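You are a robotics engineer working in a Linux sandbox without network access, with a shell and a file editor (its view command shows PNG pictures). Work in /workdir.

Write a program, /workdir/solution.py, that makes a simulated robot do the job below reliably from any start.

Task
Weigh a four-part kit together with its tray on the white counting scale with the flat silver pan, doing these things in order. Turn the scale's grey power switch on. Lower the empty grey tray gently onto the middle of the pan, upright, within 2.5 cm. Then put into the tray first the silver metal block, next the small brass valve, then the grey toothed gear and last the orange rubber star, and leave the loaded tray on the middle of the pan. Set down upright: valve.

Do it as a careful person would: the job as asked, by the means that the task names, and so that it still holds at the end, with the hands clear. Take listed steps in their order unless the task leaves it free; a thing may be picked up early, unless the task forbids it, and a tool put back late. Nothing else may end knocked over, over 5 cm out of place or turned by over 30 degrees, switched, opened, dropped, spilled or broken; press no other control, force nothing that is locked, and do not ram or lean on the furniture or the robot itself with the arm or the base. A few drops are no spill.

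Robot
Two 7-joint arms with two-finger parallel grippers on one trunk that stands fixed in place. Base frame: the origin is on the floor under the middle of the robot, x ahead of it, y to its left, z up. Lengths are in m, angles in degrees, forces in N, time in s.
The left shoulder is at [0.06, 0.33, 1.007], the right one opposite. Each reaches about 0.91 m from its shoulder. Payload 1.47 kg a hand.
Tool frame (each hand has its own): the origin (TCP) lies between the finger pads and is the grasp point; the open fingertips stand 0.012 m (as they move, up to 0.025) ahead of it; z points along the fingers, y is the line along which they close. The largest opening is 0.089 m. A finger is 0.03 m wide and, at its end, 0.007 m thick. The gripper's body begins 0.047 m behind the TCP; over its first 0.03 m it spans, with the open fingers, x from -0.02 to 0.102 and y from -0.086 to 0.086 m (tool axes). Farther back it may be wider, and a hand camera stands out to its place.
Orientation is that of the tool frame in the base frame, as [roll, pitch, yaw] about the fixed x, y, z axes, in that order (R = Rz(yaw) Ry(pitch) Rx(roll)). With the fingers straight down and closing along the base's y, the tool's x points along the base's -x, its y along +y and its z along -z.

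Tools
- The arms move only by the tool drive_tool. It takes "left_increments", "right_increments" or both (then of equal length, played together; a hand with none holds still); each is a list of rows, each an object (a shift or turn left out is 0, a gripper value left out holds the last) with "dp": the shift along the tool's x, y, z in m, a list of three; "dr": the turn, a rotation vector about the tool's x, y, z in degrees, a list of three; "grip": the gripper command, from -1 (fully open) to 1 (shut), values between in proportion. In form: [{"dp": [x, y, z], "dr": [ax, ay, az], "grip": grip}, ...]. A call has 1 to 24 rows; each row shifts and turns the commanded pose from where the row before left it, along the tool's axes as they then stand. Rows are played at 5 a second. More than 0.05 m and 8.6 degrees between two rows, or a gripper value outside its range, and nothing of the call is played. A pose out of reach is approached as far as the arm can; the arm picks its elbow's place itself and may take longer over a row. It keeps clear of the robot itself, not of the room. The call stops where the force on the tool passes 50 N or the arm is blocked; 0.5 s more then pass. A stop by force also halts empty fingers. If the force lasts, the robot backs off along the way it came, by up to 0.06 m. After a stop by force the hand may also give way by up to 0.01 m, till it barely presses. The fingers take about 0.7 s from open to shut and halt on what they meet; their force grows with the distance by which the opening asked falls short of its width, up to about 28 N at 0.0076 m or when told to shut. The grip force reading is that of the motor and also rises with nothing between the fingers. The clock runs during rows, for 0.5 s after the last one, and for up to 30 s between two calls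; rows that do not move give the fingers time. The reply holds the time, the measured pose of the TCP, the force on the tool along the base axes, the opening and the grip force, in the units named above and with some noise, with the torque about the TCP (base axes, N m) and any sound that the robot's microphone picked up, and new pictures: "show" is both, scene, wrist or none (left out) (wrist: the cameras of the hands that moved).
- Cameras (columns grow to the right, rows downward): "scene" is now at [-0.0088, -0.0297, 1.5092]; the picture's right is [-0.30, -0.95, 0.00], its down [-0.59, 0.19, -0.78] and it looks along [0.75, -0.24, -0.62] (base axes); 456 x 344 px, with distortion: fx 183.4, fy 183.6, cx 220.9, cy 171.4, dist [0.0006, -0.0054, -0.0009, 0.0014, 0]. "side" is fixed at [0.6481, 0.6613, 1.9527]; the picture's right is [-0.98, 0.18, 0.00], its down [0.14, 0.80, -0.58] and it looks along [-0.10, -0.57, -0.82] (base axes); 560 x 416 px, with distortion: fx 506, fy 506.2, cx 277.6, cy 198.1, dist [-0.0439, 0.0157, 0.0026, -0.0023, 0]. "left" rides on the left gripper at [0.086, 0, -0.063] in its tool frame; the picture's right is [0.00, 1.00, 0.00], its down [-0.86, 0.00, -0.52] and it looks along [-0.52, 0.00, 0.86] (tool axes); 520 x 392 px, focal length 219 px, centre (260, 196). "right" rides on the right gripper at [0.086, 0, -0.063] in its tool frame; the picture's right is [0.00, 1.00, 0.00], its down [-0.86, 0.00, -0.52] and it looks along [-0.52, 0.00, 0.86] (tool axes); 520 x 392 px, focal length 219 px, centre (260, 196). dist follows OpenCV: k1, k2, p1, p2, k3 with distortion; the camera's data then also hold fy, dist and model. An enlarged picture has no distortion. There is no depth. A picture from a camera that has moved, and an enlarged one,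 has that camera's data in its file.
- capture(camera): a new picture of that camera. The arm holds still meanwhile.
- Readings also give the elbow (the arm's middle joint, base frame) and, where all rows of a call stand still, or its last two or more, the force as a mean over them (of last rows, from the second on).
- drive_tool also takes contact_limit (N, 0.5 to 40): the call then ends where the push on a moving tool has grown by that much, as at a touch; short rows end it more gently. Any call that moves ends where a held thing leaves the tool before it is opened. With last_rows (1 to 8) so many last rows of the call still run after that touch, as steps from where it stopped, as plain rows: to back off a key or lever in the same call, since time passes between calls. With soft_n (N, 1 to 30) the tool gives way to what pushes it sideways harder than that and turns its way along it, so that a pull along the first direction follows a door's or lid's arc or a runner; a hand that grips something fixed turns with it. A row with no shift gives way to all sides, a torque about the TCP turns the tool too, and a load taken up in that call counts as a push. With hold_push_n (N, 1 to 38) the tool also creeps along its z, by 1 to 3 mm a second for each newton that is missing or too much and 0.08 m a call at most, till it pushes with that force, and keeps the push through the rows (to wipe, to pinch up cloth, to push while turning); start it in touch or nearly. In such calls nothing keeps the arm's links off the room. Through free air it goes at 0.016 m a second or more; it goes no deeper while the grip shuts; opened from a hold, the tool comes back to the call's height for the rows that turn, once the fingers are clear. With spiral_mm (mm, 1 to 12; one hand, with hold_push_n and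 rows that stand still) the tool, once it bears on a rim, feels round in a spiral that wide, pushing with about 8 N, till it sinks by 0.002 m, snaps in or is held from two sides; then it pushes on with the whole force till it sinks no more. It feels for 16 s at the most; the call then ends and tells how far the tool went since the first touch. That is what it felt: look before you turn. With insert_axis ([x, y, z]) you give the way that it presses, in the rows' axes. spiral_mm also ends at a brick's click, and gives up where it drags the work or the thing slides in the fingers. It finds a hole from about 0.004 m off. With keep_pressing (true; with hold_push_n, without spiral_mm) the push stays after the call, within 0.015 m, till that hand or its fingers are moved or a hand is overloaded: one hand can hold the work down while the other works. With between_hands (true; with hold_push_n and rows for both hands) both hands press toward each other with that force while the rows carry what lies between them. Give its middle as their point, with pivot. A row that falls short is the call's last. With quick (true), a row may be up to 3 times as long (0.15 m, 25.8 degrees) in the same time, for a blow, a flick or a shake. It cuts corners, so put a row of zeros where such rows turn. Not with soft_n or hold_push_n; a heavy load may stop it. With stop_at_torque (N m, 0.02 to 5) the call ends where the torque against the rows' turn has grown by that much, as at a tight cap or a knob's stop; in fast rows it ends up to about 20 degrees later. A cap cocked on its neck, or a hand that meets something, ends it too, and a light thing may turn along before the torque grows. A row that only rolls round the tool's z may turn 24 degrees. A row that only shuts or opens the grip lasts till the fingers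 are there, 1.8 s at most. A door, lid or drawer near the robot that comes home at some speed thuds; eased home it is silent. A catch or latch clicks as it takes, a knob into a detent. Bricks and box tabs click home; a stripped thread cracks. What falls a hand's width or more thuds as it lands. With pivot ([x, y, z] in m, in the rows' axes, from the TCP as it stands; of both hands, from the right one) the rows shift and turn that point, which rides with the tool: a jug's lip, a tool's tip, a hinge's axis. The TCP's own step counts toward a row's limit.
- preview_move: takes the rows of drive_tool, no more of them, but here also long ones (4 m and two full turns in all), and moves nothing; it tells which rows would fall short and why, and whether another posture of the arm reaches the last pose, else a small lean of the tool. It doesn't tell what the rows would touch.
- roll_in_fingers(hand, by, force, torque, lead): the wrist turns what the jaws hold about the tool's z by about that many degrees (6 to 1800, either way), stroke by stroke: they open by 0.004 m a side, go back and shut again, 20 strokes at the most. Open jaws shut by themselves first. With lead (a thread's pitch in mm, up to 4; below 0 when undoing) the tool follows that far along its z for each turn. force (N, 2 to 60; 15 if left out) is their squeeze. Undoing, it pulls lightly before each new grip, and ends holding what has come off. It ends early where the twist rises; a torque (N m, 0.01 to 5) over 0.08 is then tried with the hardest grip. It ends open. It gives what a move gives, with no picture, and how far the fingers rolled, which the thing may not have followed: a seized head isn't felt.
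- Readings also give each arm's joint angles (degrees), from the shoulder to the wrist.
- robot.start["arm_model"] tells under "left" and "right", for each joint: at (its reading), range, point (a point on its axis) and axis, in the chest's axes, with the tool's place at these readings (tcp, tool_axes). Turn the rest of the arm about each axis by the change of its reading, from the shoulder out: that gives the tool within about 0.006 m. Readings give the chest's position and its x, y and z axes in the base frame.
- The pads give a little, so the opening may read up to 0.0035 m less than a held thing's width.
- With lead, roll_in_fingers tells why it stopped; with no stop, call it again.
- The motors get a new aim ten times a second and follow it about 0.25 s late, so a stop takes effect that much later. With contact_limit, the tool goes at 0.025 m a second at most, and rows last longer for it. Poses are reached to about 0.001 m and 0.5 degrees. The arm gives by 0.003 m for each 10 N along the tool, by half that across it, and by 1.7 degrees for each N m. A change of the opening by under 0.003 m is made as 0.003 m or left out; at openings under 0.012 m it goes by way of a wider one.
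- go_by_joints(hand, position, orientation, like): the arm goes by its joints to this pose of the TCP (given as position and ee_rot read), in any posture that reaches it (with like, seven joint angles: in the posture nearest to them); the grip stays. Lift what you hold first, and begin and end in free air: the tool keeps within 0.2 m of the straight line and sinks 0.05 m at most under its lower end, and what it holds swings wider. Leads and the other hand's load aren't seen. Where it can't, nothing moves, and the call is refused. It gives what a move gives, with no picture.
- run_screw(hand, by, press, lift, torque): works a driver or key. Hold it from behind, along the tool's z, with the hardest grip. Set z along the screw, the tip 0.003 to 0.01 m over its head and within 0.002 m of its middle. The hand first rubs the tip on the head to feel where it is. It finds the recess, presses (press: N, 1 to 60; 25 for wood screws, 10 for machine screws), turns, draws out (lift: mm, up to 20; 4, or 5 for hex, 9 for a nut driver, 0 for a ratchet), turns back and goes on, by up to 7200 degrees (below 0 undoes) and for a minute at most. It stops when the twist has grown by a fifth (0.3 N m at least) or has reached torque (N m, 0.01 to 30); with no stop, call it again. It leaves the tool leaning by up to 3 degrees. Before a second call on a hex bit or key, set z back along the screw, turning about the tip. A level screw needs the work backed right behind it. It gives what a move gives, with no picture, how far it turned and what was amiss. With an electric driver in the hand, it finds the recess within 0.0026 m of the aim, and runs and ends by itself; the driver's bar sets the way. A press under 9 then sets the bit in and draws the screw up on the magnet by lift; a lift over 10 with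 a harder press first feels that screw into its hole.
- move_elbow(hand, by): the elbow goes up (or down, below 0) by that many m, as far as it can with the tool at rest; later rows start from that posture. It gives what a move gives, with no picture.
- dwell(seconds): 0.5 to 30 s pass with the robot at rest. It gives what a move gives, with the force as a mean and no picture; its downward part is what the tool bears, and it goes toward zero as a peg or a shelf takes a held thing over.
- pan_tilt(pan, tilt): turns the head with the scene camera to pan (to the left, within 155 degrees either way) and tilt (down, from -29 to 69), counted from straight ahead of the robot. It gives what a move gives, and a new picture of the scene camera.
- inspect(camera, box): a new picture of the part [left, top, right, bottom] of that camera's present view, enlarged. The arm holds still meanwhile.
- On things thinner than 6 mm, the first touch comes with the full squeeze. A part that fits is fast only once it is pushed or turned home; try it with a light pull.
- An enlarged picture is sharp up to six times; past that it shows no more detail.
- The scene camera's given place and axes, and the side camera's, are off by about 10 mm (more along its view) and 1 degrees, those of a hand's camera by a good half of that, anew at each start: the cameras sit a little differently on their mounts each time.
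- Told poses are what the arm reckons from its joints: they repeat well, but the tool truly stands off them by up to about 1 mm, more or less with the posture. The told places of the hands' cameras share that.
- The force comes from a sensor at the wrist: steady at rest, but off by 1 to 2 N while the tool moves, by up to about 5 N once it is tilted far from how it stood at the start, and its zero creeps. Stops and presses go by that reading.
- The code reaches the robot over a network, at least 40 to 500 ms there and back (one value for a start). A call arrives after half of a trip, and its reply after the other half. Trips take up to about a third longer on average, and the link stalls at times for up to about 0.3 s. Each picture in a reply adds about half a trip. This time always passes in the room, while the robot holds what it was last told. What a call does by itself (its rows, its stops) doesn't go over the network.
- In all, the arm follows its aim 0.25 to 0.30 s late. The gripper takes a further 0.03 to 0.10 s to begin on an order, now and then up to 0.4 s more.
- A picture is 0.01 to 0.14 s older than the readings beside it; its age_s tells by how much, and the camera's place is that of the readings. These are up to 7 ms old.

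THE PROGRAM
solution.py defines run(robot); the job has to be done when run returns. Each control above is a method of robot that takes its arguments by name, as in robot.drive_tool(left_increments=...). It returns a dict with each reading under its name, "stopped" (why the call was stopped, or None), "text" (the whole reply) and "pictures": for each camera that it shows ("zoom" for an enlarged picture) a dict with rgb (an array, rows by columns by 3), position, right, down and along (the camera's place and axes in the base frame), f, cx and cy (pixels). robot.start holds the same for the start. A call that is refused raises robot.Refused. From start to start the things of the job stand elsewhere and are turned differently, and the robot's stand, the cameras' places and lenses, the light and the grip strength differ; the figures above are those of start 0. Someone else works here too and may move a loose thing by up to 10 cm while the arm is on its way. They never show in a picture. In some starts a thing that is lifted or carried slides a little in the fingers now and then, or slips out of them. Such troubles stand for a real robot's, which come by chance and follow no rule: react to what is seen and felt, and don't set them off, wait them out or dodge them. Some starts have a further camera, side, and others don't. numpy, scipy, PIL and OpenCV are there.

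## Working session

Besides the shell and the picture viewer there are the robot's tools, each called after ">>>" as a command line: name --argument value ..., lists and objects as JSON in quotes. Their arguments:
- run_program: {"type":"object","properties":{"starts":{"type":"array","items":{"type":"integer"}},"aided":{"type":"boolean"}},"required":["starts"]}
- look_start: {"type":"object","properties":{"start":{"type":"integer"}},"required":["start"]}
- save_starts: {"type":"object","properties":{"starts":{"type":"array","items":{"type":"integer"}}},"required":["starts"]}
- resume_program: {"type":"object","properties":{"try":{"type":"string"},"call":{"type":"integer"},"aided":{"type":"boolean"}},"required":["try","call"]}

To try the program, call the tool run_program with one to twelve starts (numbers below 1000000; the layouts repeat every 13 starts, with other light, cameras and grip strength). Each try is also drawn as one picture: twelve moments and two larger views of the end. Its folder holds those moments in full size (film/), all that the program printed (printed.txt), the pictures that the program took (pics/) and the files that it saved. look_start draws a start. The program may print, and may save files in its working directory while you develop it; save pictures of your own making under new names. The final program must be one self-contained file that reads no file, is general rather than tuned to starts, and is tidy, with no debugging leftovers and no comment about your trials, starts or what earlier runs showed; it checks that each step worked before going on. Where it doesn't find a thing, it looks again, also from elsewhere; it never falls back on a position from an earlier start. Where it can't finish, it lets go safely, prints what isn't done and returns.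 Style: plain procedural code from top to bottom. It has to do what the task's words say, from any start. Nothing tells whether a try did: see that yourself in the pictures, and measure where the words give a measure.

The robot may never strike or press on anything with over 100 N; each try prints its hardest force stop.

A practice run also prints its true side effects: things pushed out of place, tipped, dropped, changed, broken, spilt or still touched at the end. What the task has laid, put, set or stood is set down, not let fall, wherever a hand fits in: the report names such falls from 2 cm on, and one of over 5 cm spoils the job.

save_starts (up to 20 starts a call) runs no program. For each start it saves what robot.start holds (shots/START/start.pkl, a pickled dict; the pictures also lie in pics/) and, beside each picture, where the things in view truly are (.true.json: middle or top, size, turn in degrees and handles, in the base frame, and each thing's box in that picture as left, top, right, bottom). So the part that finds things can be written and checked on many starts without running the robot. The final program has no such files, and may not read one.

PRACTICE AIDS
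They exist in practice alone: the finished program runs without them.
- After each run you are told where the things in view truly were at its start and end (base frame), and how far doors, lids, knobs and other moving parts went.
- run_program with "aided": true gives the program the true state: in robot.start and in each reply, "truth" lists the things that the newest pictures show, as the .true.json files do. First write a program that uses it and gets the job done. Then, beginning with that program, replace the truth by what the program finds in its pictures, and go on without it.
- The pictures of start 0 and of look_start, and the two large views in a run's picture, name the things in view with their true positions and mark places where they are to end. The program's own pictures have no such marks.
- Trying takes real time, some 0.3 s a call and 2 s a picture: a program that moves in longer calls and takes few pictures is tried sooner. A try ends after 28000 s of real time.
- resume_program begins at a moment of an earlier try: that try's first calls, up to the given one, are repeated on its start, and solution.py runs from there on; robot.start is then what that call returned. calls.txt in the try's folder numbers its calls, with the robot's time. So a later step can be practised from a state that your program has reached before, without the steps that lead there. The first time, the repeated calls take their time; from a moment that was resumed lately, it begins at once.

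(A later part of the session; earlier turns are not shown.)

```bash
cd /workdir && sed -n 720,1060p solution.py
```

```text
    """The edges of a picture redrawn on a level plane, as their doubled direction with a length
    of about 1 on any clear edge, be it faint or strong."""
    image, seen = flattened(view, corner, (step, 0, 0), (0, step, 0), size)
    if not seen.any():
        return None
    image = cv2.GaussianBlur(np.sqrt(image.astype(np.float32) + 10), (0, 0), 0.7)
    dx, dy = cv2.Scharr(image, -1, 1, 0) / 32, cv2.Scharr(image, -1, 0, 1) / 32
    power = (dx * dx + dy * dy).sum(2)
    level = cv2.dilate(power, np.ones((3, 3))) + 3 * np.median(power[seen]) + 0.001
    return np.dstack([(dx * dx - dy * dy).sum(2), 2 * (dx * dy).sum(2)]) * (seen / level)[..., None]


def edge_points(lines, step):
    """Points along closed lines, each with the line's doubled normal direction and a weight."""
    rows = []
    for corners in lines:
        sides = np.roll(corners, -1, 0) - corners
        lengths = np.linalg.norm(sides, axis=1) + 1e-9
        for corner, side, length in zip(corners, sides, lengths):
            count = int(2 * length / step) + 1
            rows += [(*(corner + side * (k + 0.5) / count), np.radians(2 * heading(side) + 180),
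                      length / count / np.sqrt(lengths.sum())) for k in range(count)]
    return np.array(rows)


def stencil(points, yaw, step, half):
    """The edge field that an outline with this yaw would give."""
    pixels = points[:, :2] @ turn("z", yaw)[:2, :2].T / step + half
    angle = points[:, 2] + np.radians(2 * yaw)
    value = np.column_stack([np.cos(angle), np.sin(angle)]) * points[:, 3:]
    image = np.zeros((2 * half + 1, 2 * half + 1, 2), np.float32)
    for corner in ((0, 0), (0, 1), (1, 0), (1, 1)):
        cell = pixels.astype(int) + corner
        np.add.at(image, (cell[:, 1], cell[:, 0]), value * (1 - abs(pixels - cell)).prod(1, keepdims=True))
    return image


def radius_of(shape):
    return max(np.linalg.norm(np.vstack(lines), axis=1).max() for _, *lines in SHAPES[shape]["outlines"])


def grid_steps(shape):
    """How far apart the places and the yaws are that a search for the shape tries first."""
    step = 0.001 + radius_of(shape) / 80
    return step, np.degrees(1.5 * step / radius_of(shape))


def match(shape, views, middle, cells, step, yaws):
    """How well the shape fits the pictures for each yaw and each place on a level grid round
    `middle`, as [yaw, y, x]; 1 is just enough. Each outline is judged by the views that show it best."""
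    outlines = [(height, edge_points(lines, step)) for height, *lines in SHAPES[shape]["outlines"]]
    half = int(radius_of(shape) / step) + 2
    corner, size = middle - (half + cells) * step * np.array([1, 1, 0]), (2 * (half + cells) + 1,) * 2
    fields = {height: [edge_field(view, corner + height * UP, step, size) for view in views]
              for height in dict(outlines)}
    witnesses = int(np.clip((len(views) + 1) // 2, 1, 3))
    scores = np.zeros((len(yaws), 2 * cells + 1, 2 * cells + 1), np.float32)
    for (k, yaw), (height, points) in itertools.product(enumerate(yaws), outlines):
        image = stencil(points, yaw, step, half)
        fits = [cv2.matchTemplate(edges, image, cv2.TM_CCORR)
                for edges in fields[height] if edges is not None]
        scores[k] += np.sort(fits, 0)[-witnesses:].sum(0)
    scores /= witnesses * sum(points[:, 3].sum() for _, points in outlines) * SHAPES[shape]["least"]
    return scores


def best_fit(shape, views, middle, reach, step, yaws, weight=None):
    """The best place on the grid, taken as the middle of its peak. `weight` may rate the places."""
    cells = round(reach / step)
    scores = match(shape, views, middle, cells, step, yaws)
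    if weight:
        ys, xs = np.nonzero(scores.max(0) > 0.8)
        scores[:, ys, xs] *= weight(middle + step * np.column_stack([xs - cells, ys - cells, 0 * xs]))
    peak = np.array(np.unravel_index(scores.argmax(), scores.shape))
    top = np.argwhere(scores >= scores.max() - 0.1 * abs(scores.max()))
    top = top[(abs(top - peak) <= 3).all(1)]
    k, y, x = np.average(top, 0, scores[tuple(top.T)] - 0.9 * abs(scores.max()) + 1e-6)
    at = middle + step * np.array([x - cells, y - cells, 0])
    return Sighting(scores.max(), Place(shape, at, np.interp(k, range(len(yaws)), yaws)))


def refined(place, views):
    """The place measured on ever finer grids."""
    step, swing = grid_steps(place.shape)
    while step > 0.001:
        yaws = place.yaw + swing * np.linspace(-1, 1, 9 if SHAPES[place.shape]["repeat"] else 1)
        place = best_fit(place.shape, views, place.at, 3 * step, step / 2, yaws).place
        step, swing = step / 2, swing / 2
    return place


def fit_near(place, views, reach):
    """The best fit within the reach and a few degrees of where a thing is thought to be."""
    step, swing = grid_steps(place.shape)
    return best_fit(place.shape, views, place.at, reach, step, place.yaw + swing * np.arange(-4, 5))


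def is_hard_to_see(place):
    """Whether a single close view can't be trusted: the thing lies askew, or such a view has missed
    it here before, though it was then found again."""
    return place.shape in ASKEW or any(np.linalg.norm(place.at - foot) < 0.005 for foot in missed)


def is_there(place, view):
    """Whether as much of a thing as a close view can show is still in its place."""
    points = np.vstack([raised(edge_points(lines, 0.002)[:, :2], height)
                        for height, *lines in SHAPES[place.shape]["outlines"]])
    in_sight = sampled(view, view["mask"], on(place, points)).mean()
    if in_sight < 0.1 or fit_near(place, [view], 0.003).score > 0.55 * in_sight or is_hard_to_see(place):
        return True
    missed.append(place.at)
    return False


def neighbours(name):
    """What a thing can neither be inside nor, where it has a deck, be under."""
    return [place for key, place in world.items() if key != name and (name in KIT or key in MACHINES)]


def ground(name, points):
    """The height at which the named thing would stand at each of these points."""
    height = np.full(len(points), BENCH)
    for place in neighbours(name):
        half_x, half_y, top = SHAPES[place.shape].get("deck", (0, 0, 0))
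        over = (abs(within(place, points)[:, :2]) < (half_x, half_y)).all(1)
        height[over] = np.maximum(height[over], place.at[2] + top)
    return height


def likelihood(name, shape, views, feet):
    """A weight for each of the feet: 0 unless the thing has ground and room there and shows its
    colour, and a little over 1 where it was last. For what lies askew, colour counts for more."""
    colour, top = SHAPES[shape].get("colour"), SHAPES[shape]["solids"][0][-1]
    middle, face = (0.6 * top, 0.6 * top) if shape in ASKEW else (0.012, top)
    weight = abs(ground(name, feet) - feet[:, 2]) < 0.001
    weight &= distance_to(feet + middle * UP, neighbours(name)) > 0.005
    if colour:
        points = feet[:, None] + raised(circle(0.011)[::3], face)
        shares = np.array([colour_share(view, colour, points) for view in views])
        weight = weight * (shares.max(0) > 0.2) * (0.6 + 0.6 * shares.mean(0) if shape in ASKEW else 1)
    if name in world and world[name].shape == shape:
        return np.where(np.linalg.norm(feet - world[name].at, axis=1) < 0.006, 1.2, weight)
    return weight


def locate(name, views, around, reach=0.13, unlikely=False):
    """Looks for a thing round a point, on all that it may lie on and in each way that it is likely
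    to lie, or else in the unlikely ways. Notes its place if it is found."""
    span = np.linspace(-reach, reach, 41)
    levels = sorted(set(ground(name, around + lattice(span, span, [0]))), key=lambda z: abs(z - around[2]))
    last, shapes = world.get(name), [name] + LIKELY_WAYS.get(name, [])
    if unlikely:
        shapes = [shape for shape in ASKEW if shape.startswith(name) and shape not in shapes]
    elif last and last.shape not in shapes:
        shapes.append(last.shape)
    best = Sighting(1.0, None)
    for level, shape in itertools.product(levels, shapes):
        step, swing = grid_steps(shape)
        yaws = np.arange(0, SHAPES[shape]["repeat"] or 1, swing)
        seen = best_fit(shape, views, np.r_[around[:2], level], reach, step, yaws,
                        partial(likelihood, name, shape, views))
        best = max(best, seen, key=lambda sighting: sighting.score)
        if best.score > 1.15 and (shape == shapes[-1] or not unlikely):
            break
    if best.place is None:
        return False
    shape, at, yaw = refined(best.place, views)
    if shape == "block":                # its underside looks much the same, but has no bolts
        shape = max(shapes[:2], key=lambda way: fit_near(Place(way, at, yaw), views, 0.003).score)
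    if last and last.shape == shape:    # of the yaws that look alike, the one nearest to the last
        yaw = last.yaw + wrap(yaw - last.yaw, SHAPES[shape]["repeat"] or 360)
    world[name] = Place(shape, at, yaw)
    return True


# ---------------------------------------------------------------- looking over the bench

# Views in the scale's frame: hand, target on the bench, the camera's place, the tool's yaw.
SURVEY = [("right", (0.0, -0.3), (-0.03, -0.3, 0.38), 0),
          ("right", (-0.08, -0.22), (-0.17, -0.28, 0.36), -80),
          ("right", (-0.12, 0.0), (-0.27, -0.05, 0.3), 0),
          ("right", (-0.08, 0.18), (-0.16, 0.12, 0.34), 100),
          ("right", (0.0, 0.28), (-0.02, 0.24, 0.35), 20),
          ("left", (-0.16, 0.58), (-0.25, 0.56, 0.33), 0),
          ("left", (-0.12, 0.4), (-0.2, 0.38, 0.33), 80),
          ("left", (0.03, 0.32), (0.06, 0.3, 0.33), 0),
          ("left", (-0.04, 0.28), (-0.08, 0.24, 0.33), -100),
          ("left", (-0.13, 0.15), (-0.25, 0.17, 0.3), 0)]
SEARCH = [(-0.05, 0.3, 0), (0, 0, PAN), (-0.19, 0, 0), (0, -0.3, 0), (-0.18, 0.6, 0), (0.2, 0.3, 0)]


def find_work_place(robot):
    """Finds the machines roughly; if the first pictures don't show them, with the arms out of
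    the way and the head turned this way and that."""
    best = rough_scale([as_view(picture, camera) for camera, picture in robot.start["pictures"].items()])
    if best.score < 1:
        for hand in HANDS:
            park(robot, hand)
        for pan in (45, 15, -15, -45):
            view = as_view(ask(robot, "pan_tilt", pan=pan, tilt=45)["pictures"]["scene"], "scene")
            best = max(best, rough_scale([view]), key=lambda sighting: sighting.score)
    if best.score < 1:
        raise Trouble("the scale was not found")
    world.update(scale=best.place, tester=Place("tester", on(best.place, TESTER), best.place.yaw))


def survey(robot):
    """Goes over the bench with both hand cameras and notes where everything stands."""
    find_work_place(robot)
    views = []
    for higher in (0, 0.04):
        scale = world["scale"]
        views += filter(None, (look_at(robot, hand, on(scale, (*target, 0)), on(scale, eye) + higher * UP,
                                       scale.yaw + yaw) for hand, target, eye, yaw in SURVEY))
        if calibrate(views):
            fits = [fit_near(world[name], views, 0.06) for name in MACHINES]
            if min(fit.score for fit in fits) > 1:
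                break
    else:
        raise Trouble("the scale and the tester beside it are not seen clearly")
    world.update((fit.place.shape, refined(fit.place, views)) for fit in fits)
    locate("tray", views, on(world["scale"], (0, -0.3, 0)), 0.25)
    locate("silencer", views, on(world["scale"], (0.1, 0.32, 0)), 0.2)
    for name in KIT:
        locate(name, views, on(world["scale"], (-0.03, 0.3, 0)), 0.37)


def look_round(robot, target):
    """Takes views of a place from three sides, and notes afresh where the things near it stand."""
    hand = min(HANDS, key=lambda hand: np.linalg.norm(target - SHOULDER[hand]))
    outward = heading(target - SHOULDER[hand])
    set_fingers(robot, hand, WIDEST)
    views = [look_at(robot, hand, target, target + turn("z", outward) @ eye, outward + yaw)
             for eye, yaw in [((0, 0, 0.29), 0), ((-0.1, 0.08, 0.29), 40), ((-0.1, -0.08, 0.29), -40)]]
    views = [view for view in views if view]
    for name in ("tray",) + KIT:
        if name in world and np.linalg.norm((world[name].at - target)[:2]) < 0.12:
            if not locate(name, views, world[name].at):
                del world[name]
    return views


def search(robot, name, likely=None):
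    """Looks for a thing where it is likely to be, then all over the bench, and last for whether it
    leans or stands on its rim at the likely place."""
    world.pop(name, None)
    for target in ([] if likely is None else [likely]) + list(on(world["scale"], SEARCH)):
        if locate(name, look_round(robot, target), target, 0.3):
            return
    if likely is None or not locate(name, look_round(robot, likely), likely, 0.15, unlikely=True):
        raise Trouble("the %s was not found" % name)


def find_missing(robot, names):
    for name in names:
        if name not in world:
            search(robot, name)


# ---------------------------------------------------------------- planning a pick and a put

def spot_grid(frame, height, xs, ys, yaws, wish, spread):
    """Feet, yaws and costs of a grid of spots in a thing's frame; the cost grows away from `wish`."""
    grid = lattice(xs, ys, yaws)
    cost = (np.linalg.norm(grid[:, :2] - wish, axis=1) / spread) ** 2
    return on(frame, grid * (1, 1, 0) + height * UP), frame.yaw + grid[:, 2], cost


def is_in_tray(place):
    return place.shape != "tray" and (abs(within(world["tray"], place.at)) < (0.09, 0.07, 0.01)).all()


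def is_slid(name):
    """Whether this is the tray, loaded and on the pan: it is then slid rather than lifted."""
    return name == "tray" and world[name].at[2] > BENCH + PAN / 2 and any(map(is_in_tray, others(name)))


def spots_for(name, aside):
    """Where a thing may be set down: the tray on the middle of the pan, a part in the tray, or
    else on the open bench beside the scale, which is also where a part that lies askew is put right."""
    scale, tray = world["scale"], world["tray"]
    if aside or world[name].shape in ASKEW:
        return spot_grid(scale, 0, np.linspace(-0.18, 0.06, 13), np.linspace(0.27, 0.39, 7),
                         range(0, 360, 30), OPEN_BENCH[:2], 0.06)
    if name != "tray":
        wish = (turn("z", scale.yaw - tray.yaw) @ (*TRAY_SPOTS[name], 0))[:2]
        return spot_grid(tray, TRAY_FLOOR, np.linspace(-0.068, 0.068, 35), np.linspace(-0.052, 0.052, 27),
                         range(0, 360, 15), wish, 0.012)
    if is_slid(name):
        return spot_grid(scale, PAN, [0], [0], [tray.yaw - scale.yaw], (0, 0), 1)
    feet, yaws, _ = spot_grid(scale, PAN, [0], [0], range(0, 360, 90), (0, 0), 1)
    return feet, yaws, np.array([20, 0, 20, 0])     # by preference long side along long side


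def hold_offset(grip, lean, setback=0.0):
    """From the foot of what is gripped to the TCP, for a tool with yaw 0: the pads reach down as
    far as they may, and the part of them that bears is centred on the thing."""
    pad = lattice(np.linspace(-0.015, 0.015, 16), [0], fingertip(grip.width) - np.linspace(0, 0.03, 16))
    pad = pad @ tool_axes(0, lean).T
    height = grip.low - pad[:, 2].min()
    return np.array([setback - pad[pad[:, 2] + height <= grip.high, 0].mean(), 0, height])


def skin_points(shape):
    """Points all over the underside of a thing, in its own frame."""
    points = []
    for x, y, half_x, half_y, radius, _ in SHAPES[shape]["solids"]:
        rings = [circle(radius, x, y)[::2], circle(radius / 2, x, y)[::4]]
        points += rings if radius else [lattice(np.linspace(x - half_x, x + half_x, 4),
                                                np.linspace(y - half_y, y + half_y, 4), [0])[:, :2]]
    return np.pad(np.vstack(points), ((0, 0), (0, 1)))


def crowding(gap, roomy=0.014):
    """The cost of passing something closely; no pass at all under 2 mm."""
    return np.where(gap < 0.002, np.inf, 14 * (1 - gap / roomy).clip(0) ** 2)


def strain(hand, at, axes):
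    """The cost of poses near the end of the arm's reach or of its last joint."""
    lifted = at + HOVER * UP
    cost = ((stretch(hand, lifted, axes) - 0.6).clip(0) / 0.02) ** 2 + (twist(hand, at, axes) / 110) ** 4
    return np.where(in_reach(hand, at, axes) & in_reach(hand, lifted, axes), cost, np.inf)


def best_poses(hand, at, axes, cost, opening, places):
    """The cheapest two of these poses as (cost, index), with their strain and crowding added."""
    cost, points, rated = cost + strain(hand, at, axes), hand_points(opening), []
    for batch in np.array_split(np.argsort(cost), len(cost) // 300 + 1):
        batch = batch[np.isfinite(cost[batch])]
        if not len(batch) or (len(rated) == 2 and cost[batch[0]] > rated[-1][0]):
            break
        total = cost[batch] + crowding(clearance(hand, at[batch], axes[batch], points, places))
        rated = sorted(rated + [pair for pair in zip(total, batch) if np.isfinite(pair[0])])[:2]
    return rated


def righting_cost(feet, yaws, places):
    """How hard it will be to right a part that is set down tipped at each of these spots."""
    costs, at = [], feet + 0.03 * UP
    for hand, (side, lean) in itertools.product(HANDS, RIGHTING_STANCES):
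```

```bash
cd /workdir && sed -n 1060,1390p solution.py
```

```text
    for hand, (side, lean) in itertools.product(HANDS, RIGHTING_STANCES):
        axes = tool_axes(yaws + side, lean)
        gap = clearance(hand, at, axes, hand_points(WIDEST), places)
        costs.append(strain(hand, at, axes) + crowding(gap) + (lean / 30) ** 2
                     + 9 * ~in_reach(hand, at, axes, 0.31))
    return np.min(costs, 0).clip(None, 30)


def plans_for(name, hand, spots):
    """Ways for this hand to take the thing and set it down at one of the spots."""
    thing, (feet, yaws, spot_costs) = world[name], spots
    by_pick, by_put = higher_than(thing.at[2], others(name)), higher_than(feet[0, 2], neighbours(name))
    skin = feet[:, None] + skin_points(thing.shape) @ turn("z", -yaws)
    spot_costs = spot_costs + crowding(distance_to(skin, by_put).min(1))
    plans, later = [], righting_cost(feet, yaws, by_put) if thing.shape in ASKEW else 0
    for grip, (lean, setback) in [(g, stance) for g in SHAPES[thing.shape]["grips"] for stance in g.stances]:
        at = turn("z", grip.yaws) @ hold_offset(grip, lean, setback) + (*grip.offset, 0)
        axes = tool_axes(np.array(grip.yaws), lean)
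        pick_at, pick_axes = on(thing, at), turn("z", thing.yaw) @ axes
        swing = abs(wrap(twist(hand, pick_at, pick_axes) - twist(hand, *pose(hand)))) / 200
        picks = sorted((cost + 0.04 / (opening - grip.width), k, opening)
                       for opening in np.minimum(grip.width + np.array([0.024, 0.012]), WIDEST)
                       for cost, k in best_poses(hand, pick_at, pick_axes, swing, opening, by_pick))
        if not picks:
            continue
        shape, costs, spins = thing.shape, spot_costs, grip.yaws[0] - np.array(grip.yaws)
        if grip.becomes:
            at, axes = (at - grip.base) @ turn("y", 90), turn("y", -90) @ axes
            shape, spins = grip.becomes, 0 * spins
        if any(other.becomes for other in SHAPES[shape]["grips"]):
            costs = costs + later + 40 * (not grip.becomes)
        put_at, put_axes = feet + turn("z", yaws) @ at[0], turn("z", yaws) @ axes[0]
        puts = best_poses(hand, put_at, put_axes, costs, grip.width + LET_GO, by_put)
        stance_cost = grip.cost + (lean / 20) ** 2 + 600 * abs(setback)
        for (pick_cost, i, opening), (put_cost, j) in itertools.product(picks[:2], puts):
            plans.append(Plan(pick_cost + put_cost + stance_cost, hand, grip, opening,
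                              (pick_at[i], pick_axes[i]), (put_at[j], put_axes[j]),
                              Place(shape, feet[j], yaws[j] + spins[i])))
    return plans


def carrying_way(name, plan, start):
    """The way from `start` to over the plan's goal, no higher than it has to be."""
    if is_slid(name):
        return [plan.put]
    at, axes = plan.pick
    load = (on(world[name], skin_points(world[name].shape)) - at) @ axes
    points = np.vstack([hand_points(plan.grip.width), load])
    over = plan.put[0] + HOVER * UP
    return route(plan.hand, start, (over, plan.put[1]), points, others(name), min(over[2], TRAVEL))


def rating(plan):
    """A plan's cost, raised for each time that its hand has failed at that place, most of all in
    the same stance."""
    alike = [old for old in failed
             if old.hand == plan.hand and np.linalg.norm(old.pick[0] - plan.pick[0]) < 0.03]
    return plan.cost + sum(2 + 4 * (np.linalg.norm(old.pick[1] - plan.pick[1]) < 0.1) for old in alike)


def choose_plan(robot, name, aside):
    """The cheapest plan that an arm can follow, and the way to over its grip."""
    spots = spots_for(name, aside)
    plans = sorted((plan for hand in HANDS for plan in plans_for(name, hand, spots)), key=rating)
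    for count in (12, 60):
        for plan in plans[:count]:
            hover = climb(plan.hand, plan.pick, plan.pick[0][2] + HOVER * (2 if name == "tray" else 1))[-1]
            way = [hover] if is_near(plan.hand, hover) else way_to(plan.hand, hover)
            onward = way and carrying_way(name, plan, plan.pick)
            if onward:
                make_way_for(robot, plan.hand)
                if playable(robot, plan.hand, way + [plan.pick] + onward + [plan.put]):
                    return plan, way
        for hand in HANDS:
            park(robot, hand)
    return None, None


# ---------------------------------------------------------------- picking and putting

def holds(hand, grip):
    return (now[hand + "_finger_force"] > 5 and 0.6 * grip.width < opening_of(hand) < grip.width + 0.01
            and "left the tool" not in str(now.get("stopped")))


def withdraw(robot, hand, opening):
    """Lets go, lifts the hand straight up and then opens it wide."""
    set_fingers(robot, hand, opening)
    shift(robot, hand, 0.045 * UP, 0.015)
    drive(robot, hand, straightened(climb(hand, pose(hand))))
    set_fingers(robot, hand, WIDEST)
    ease_arm(robot, hand)


def lower_until_touch(robot, hand):
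    shift(robot, hand, (BENCH + 0.02 - pose(hand)[0][2]) * UP, 0.005, contact_limit=4)


def approach(robot, name, aside):
    """Brings a hand over the thing, following it if it has been moved. Returns the plan or None."""
    for attempt in range(6):
        find_missing(robot, ("tray", name))
        plan, way = choose_plan(robot, name, aside)
        if plan is None:
            return None
        hand, before = plan.hand, world[name]
        set_fingers(robot, hand, plan.opening)
        ready = not drive(robot, hand, way)
        ask(robot, "move_elbow", hand=hand, by=0.2)
        if ready and attempt < 2:
            onward = carrying_way(name, plan, plan.pick)
            ready = onward and playable(robot, hand, [plan.pick] + onward + [plan.put])
        if ready and is_hard_to_see(before):
            return plan
        if ready and not locate(name, [photograph(robot, hand)], before.at):
            missed.append(before.at)
            ready = False
        if not ready:
            failed.append(plan)
            withdraw(robot, hand, plan.opening)
            search(robot, name, before.at)
            continue
        seen = world[name]
        turned = 0 if plan.grip.yaws == ANY_YAW else seen.yaw - before.yaw
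        play = 0.008 if name == "tray" else 0.004
        if seen.shape == before.shape and np.linalg.norm(seen.at - before.at) < play and abs(turned) < 5:
            spin, (at, axes) = turn("z", turned), plan.pick
            return plan._replace(pick=(seen.at + spin @ (at - before.at), spin @ axes))
    raise Trouble("the hand does not get over the " + name)


def pick_up(robot, name, plan):
    """Goes down round the thing and grips it, if it is still there."""
    hand, (at, axes) = plan.hand, plan.pick
    drive(robot, hand, [(np.r_[at[:2], min(pose(hand)[0][2], at[2] + HOVER)], axes)], 0.02)
    drive(robot, hand, [plan.pick], 0.005, contact_limit=5)
    slack = min(0.008, 0.42 * (plan.grip.high - plan.grip.low))
    if pose(hand)[0][2] < at[2] + slack and is_there(world[name], photograph(robot, hand)):
        set_fingers(robot, hand, 0)
        return holds(hand, plan.grip)
    return False


def carry(robot, name, plan):
    """Takes what is held to the plan's goal and lowers it until it is felt to stand. False if it
    slips out, meets something, or the tray that it should go into has been moved."""
    hand, (at, axes) = plan.hand, plan.put
    if is_slid(name):
        return not drive(robot, hand, [plan.put], 0.004)
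    shift(robot, hand, 0.01 * UP, 0.005)
    way = holds(hand, plan.grip) and carrying_way(name, plan, pose(hand))
    if not way or drive(robot, hand, way, 0.025, 6.0):
        return False
    if is_in_tray(plan.goal) and not is_there(world["tray"], photograph(robot, hand)):
        return False
    if not holds(hand, plan.grip) or drive(robot, hand, [(at + 0.014 * UP, axes)], 0.005, contact_limit=6):
        return False
    for limit in (3, 6):
        if holds(hand, plan.grip) and pose(hand)[0][2] > at[2] + 0.003:
            drive(robot, hand, [(at - 0.006 * UP, axes)], 0.002, contact_limit=limit)
    return holds(hand, plan.grip)


def transfer(robot, name, aside=False):
    """One try at taking a thing to its goal, or aside. Ends with "set down", "again" or "no way"."""
    plan = approach(robot, name, aside)
    if plan is None:
        return "no way"
    hand = plan.hand
    if not pick_up(robot, name, plan):
        print("the", name, "could not be gripped where it was")
        failed.append(plan)
        withdraw(robot, hand, plan.opening)
        search(robot, name, world[name].at)
        return "again"
    if carry(robot, name, plan):
        withdraw(robot, hand, plan.grip.width + LET_GO)
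        world[name] = plan.goal
        look_round(robot, (world["tray"] if is_in_tray(plan.goal) else plan.goal).at)
        return "set down"
    hindered = holds(hand, plan.grip)
    print("the", name, "goes back: its way or its goal has changed" if hindered else "slipped out")
    if hindered and not carry(robot, name, plan._replace(put=plan.pick, goal=world[name])):
        if holds(hand, plan.grip):
            lower_until_touch(robot, hand)
    spot = pose(hand)[0]
    withdraw(robot, hand, plan.grip.width + LET_GO)
    search(robot, name, np.r_[spot[:2], ground(name, spot[None])])
    if hindered:
        failed.append(plan)
        look_round(robot, plan.goal.at)
    return "again"


def clear_round(robot, point, spare=None):
    """Moves aside the part that lies nearest to a point. False if none is near or it can't be done."""
    gaps = {name: distance_to(point, [place]) for name, place in world.items()
            if name in KIT and name != spare and not is_placed(name)}
    nearest = min(gaps, key=gaps.get, default=None)
    return gaps.get(nearest, 1) < 0.15 and transfer(robot, nearest, aside=True) != "no way"


# ---------------------------------------------------------------- the switch

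def switch_pose(angle, stance, back=0.0):
    """The tool on the switch's blade, which is gripped like a part that stands on the panel."""
    scale, (yaw, lean) = world["scale"], stance
    panel = turn("z", scale.yaw) @ turn("x", angle) @ turn("y", -90)
    offset = turn("z", yaw) @ hold_offset(BLADE, lean) + back * UP
    return on(scale, SWITCH) + panel @ offset, panel @ tool_axes(yaw, lean)


def switch_plans():
    """Ways to turn the switch that keep clear of everything, as (cost, hand, stance), best first."""
    plans, points = [], hand_points(SWITCH_OPENING)
    for hand, (rank, stance) in itertools.product(HANDS, enumerate(SWITCH_STANCES)):
        poses = [switch_pose(angle, stance, back) for angle in range(OFF, ON + 11, 10) for back in (0, 0.025)]
        at, axes = map(np.array, zip(*poses))
        gap = clearance(hand, at, axes, points, others("scale")).min()
        cost = rank + crowding(gap - 0.003, 0.02) + (abs(twist(hand, at, axes)).max() / 150) ** 4
        if np.isfinite(cost):
            plans.append((cost, hand, stance))
    return sorted(plans)


def turn_switch(robot):
    """Grips the blade and turns it to its stop. False if no hand has a way to do that."""
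    for _, hand, stance in switch_plans():
        make_way_for(robot, hand)
        ready = [switch_pose(angle, stance, 0.025) for angle in (ON, ON / 2, 0, OFF / 2, OFF)]
        arc = [switch_pose(angle, stance) for angle in range(OFF, ON + 11, 5)]
        way = way_to(hand, ready[2])
        if way and playable(robot, hand, way + ready[3:] + arc[1::3] + ready[:3]):
            break
    else:
        return False
    set_fingers(robot, hand, SWITCH_OPENING)
    if not drive(robot, hand, way + ready[3:]):
        drive(robot, hand, arc[:1], 0.005, contact_limit=5)
        set_fingers(robot, hand, 0)
        if holds(hand, BLADE) and not drive(robot, hand, arc[1:-4]):
            drive(robot, hand, arc[-4:], swing=1.5, stop_at_torque=0.3)
        set_fingers(robot, hand, SWITCH_OPENING)
        misses = [np.linalg.norm(spin_between(pose(hand)[1], axes)) for _, axes in arc[:-2]]
        reached = OFF + 5 * np.argmin(misses)
        drive(robot, hand, [switch_pose(reached * share, stance, 0.025) for share in (1, 0.5, 0)], 0.01)
    withdraw(robot, hand, SWITCH_OPENING)
    return True


def display_is_lit(robot):
    """Looks at the front panel for the red digits of the display."""
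    scale = world["scale"]
    target, axes = on(scale, (-0.14, 0.04, 0.05)), 0.001 * turn("z", scale.yaw)
    for hand in sorted(HANDS, key=lambda hand: np.linalg.norm(pose(hand)[0] - target)):
        view = look_at(robot, hand, target, on(scale, (-0.25, 0.05, 0.27)), scale.yaw)
        if view:
            corner = on(scale, (-0.142, 0.045, 0.092))
            image, seen = flattened(view, corner, -axes[:, 1], -axes[:, 2], (105, 26))
            red, green = image[seen].astype(float).T[:2]
            if (red > 1.5 * green + 50).sum() > 15:
                return True
    return False


def switch_on(robot):
    for _ in range(6):
        find_missing(robot, ("tray",) + KIT)
        if not turn_switch(robot):
            if not clear_round(robot, on(world["scale"], SWITCH)):
                raise Trouble("no hand can reach the switch")
        elif display_is_lit(robot):
            return
        else:
            look_round(robot, on(world["scale"], (-0.2, 0.1, 0)))
    raise Trouble("the scale does not come on")


# ---------------------------------------------------------------- the job

def is_placed(name):
    if name not in world or "tray" not in world:
        return False
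    if name == "tray":
        return np.linalg.norm(world[name].at - on(world["scale"], PAN * UP)) < 0.012
    return is_in_tray(world[name]) and (name != "valve" or world[name].shape not in ASKEW)


def load_scale(robot):
    """Puts the tray on the pan and the parts into it, always doing the first thing that is not yet
    as it should be. A thing that has fallen into its place is taken up and set down properly."""
    for _ in range(30):
        find_missing(robot, ("tray", *set_down))
        due = [name for name in ("tray",) + KIT if not (name in set_down and is_placed(name))]
        if not due:
            return
        name = due[0]
        set_down.discard(name)
        outcome = transfer(robot, name)
        if outcome == "set down" or (outcome == "no way" and is_placed(name)):
            set_down.add(name)
        elif outcome == "no way" and (name == "tray" or transfer(robot, name, aside=True) == "no way"):
            if not clear_round(robot, world[name].at, name):
                raise Trouble("no hand can take the " + name)
    raise Trouble("too many tries")


def run(robot):
    for state in (now, world, set_down, missed, failed, mounts):
        state.clear()
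    now.update(robot.start)
    switched_on = False
    try:
        survey(robot)
        switch_on(robot)
        switched_on = True
        load_scale(robot)
        print("Done: the scale is on and the loaded tray is on the middle of its pan.")
    except (Trouble, robot.Refused) as trouble:
        undone = ["switch"] * (not switched_on) + [name for name in ("tray",) + KIT if not is_placed(name)]
        print("Stopped: %s. Not done: %s." % (trouble, ", ".join(undone) or "the last check"))
        for hand in HANDS:
            if now[hand + "_finger_force"] > 5 and opening_of(hand) > 0.002:
                lower_until_touch(robot, hand)
                withdraw(robot, hand, opening_of(hand) + LET_GO)
    for hand in HANDS:
        park(robot, hand)
```

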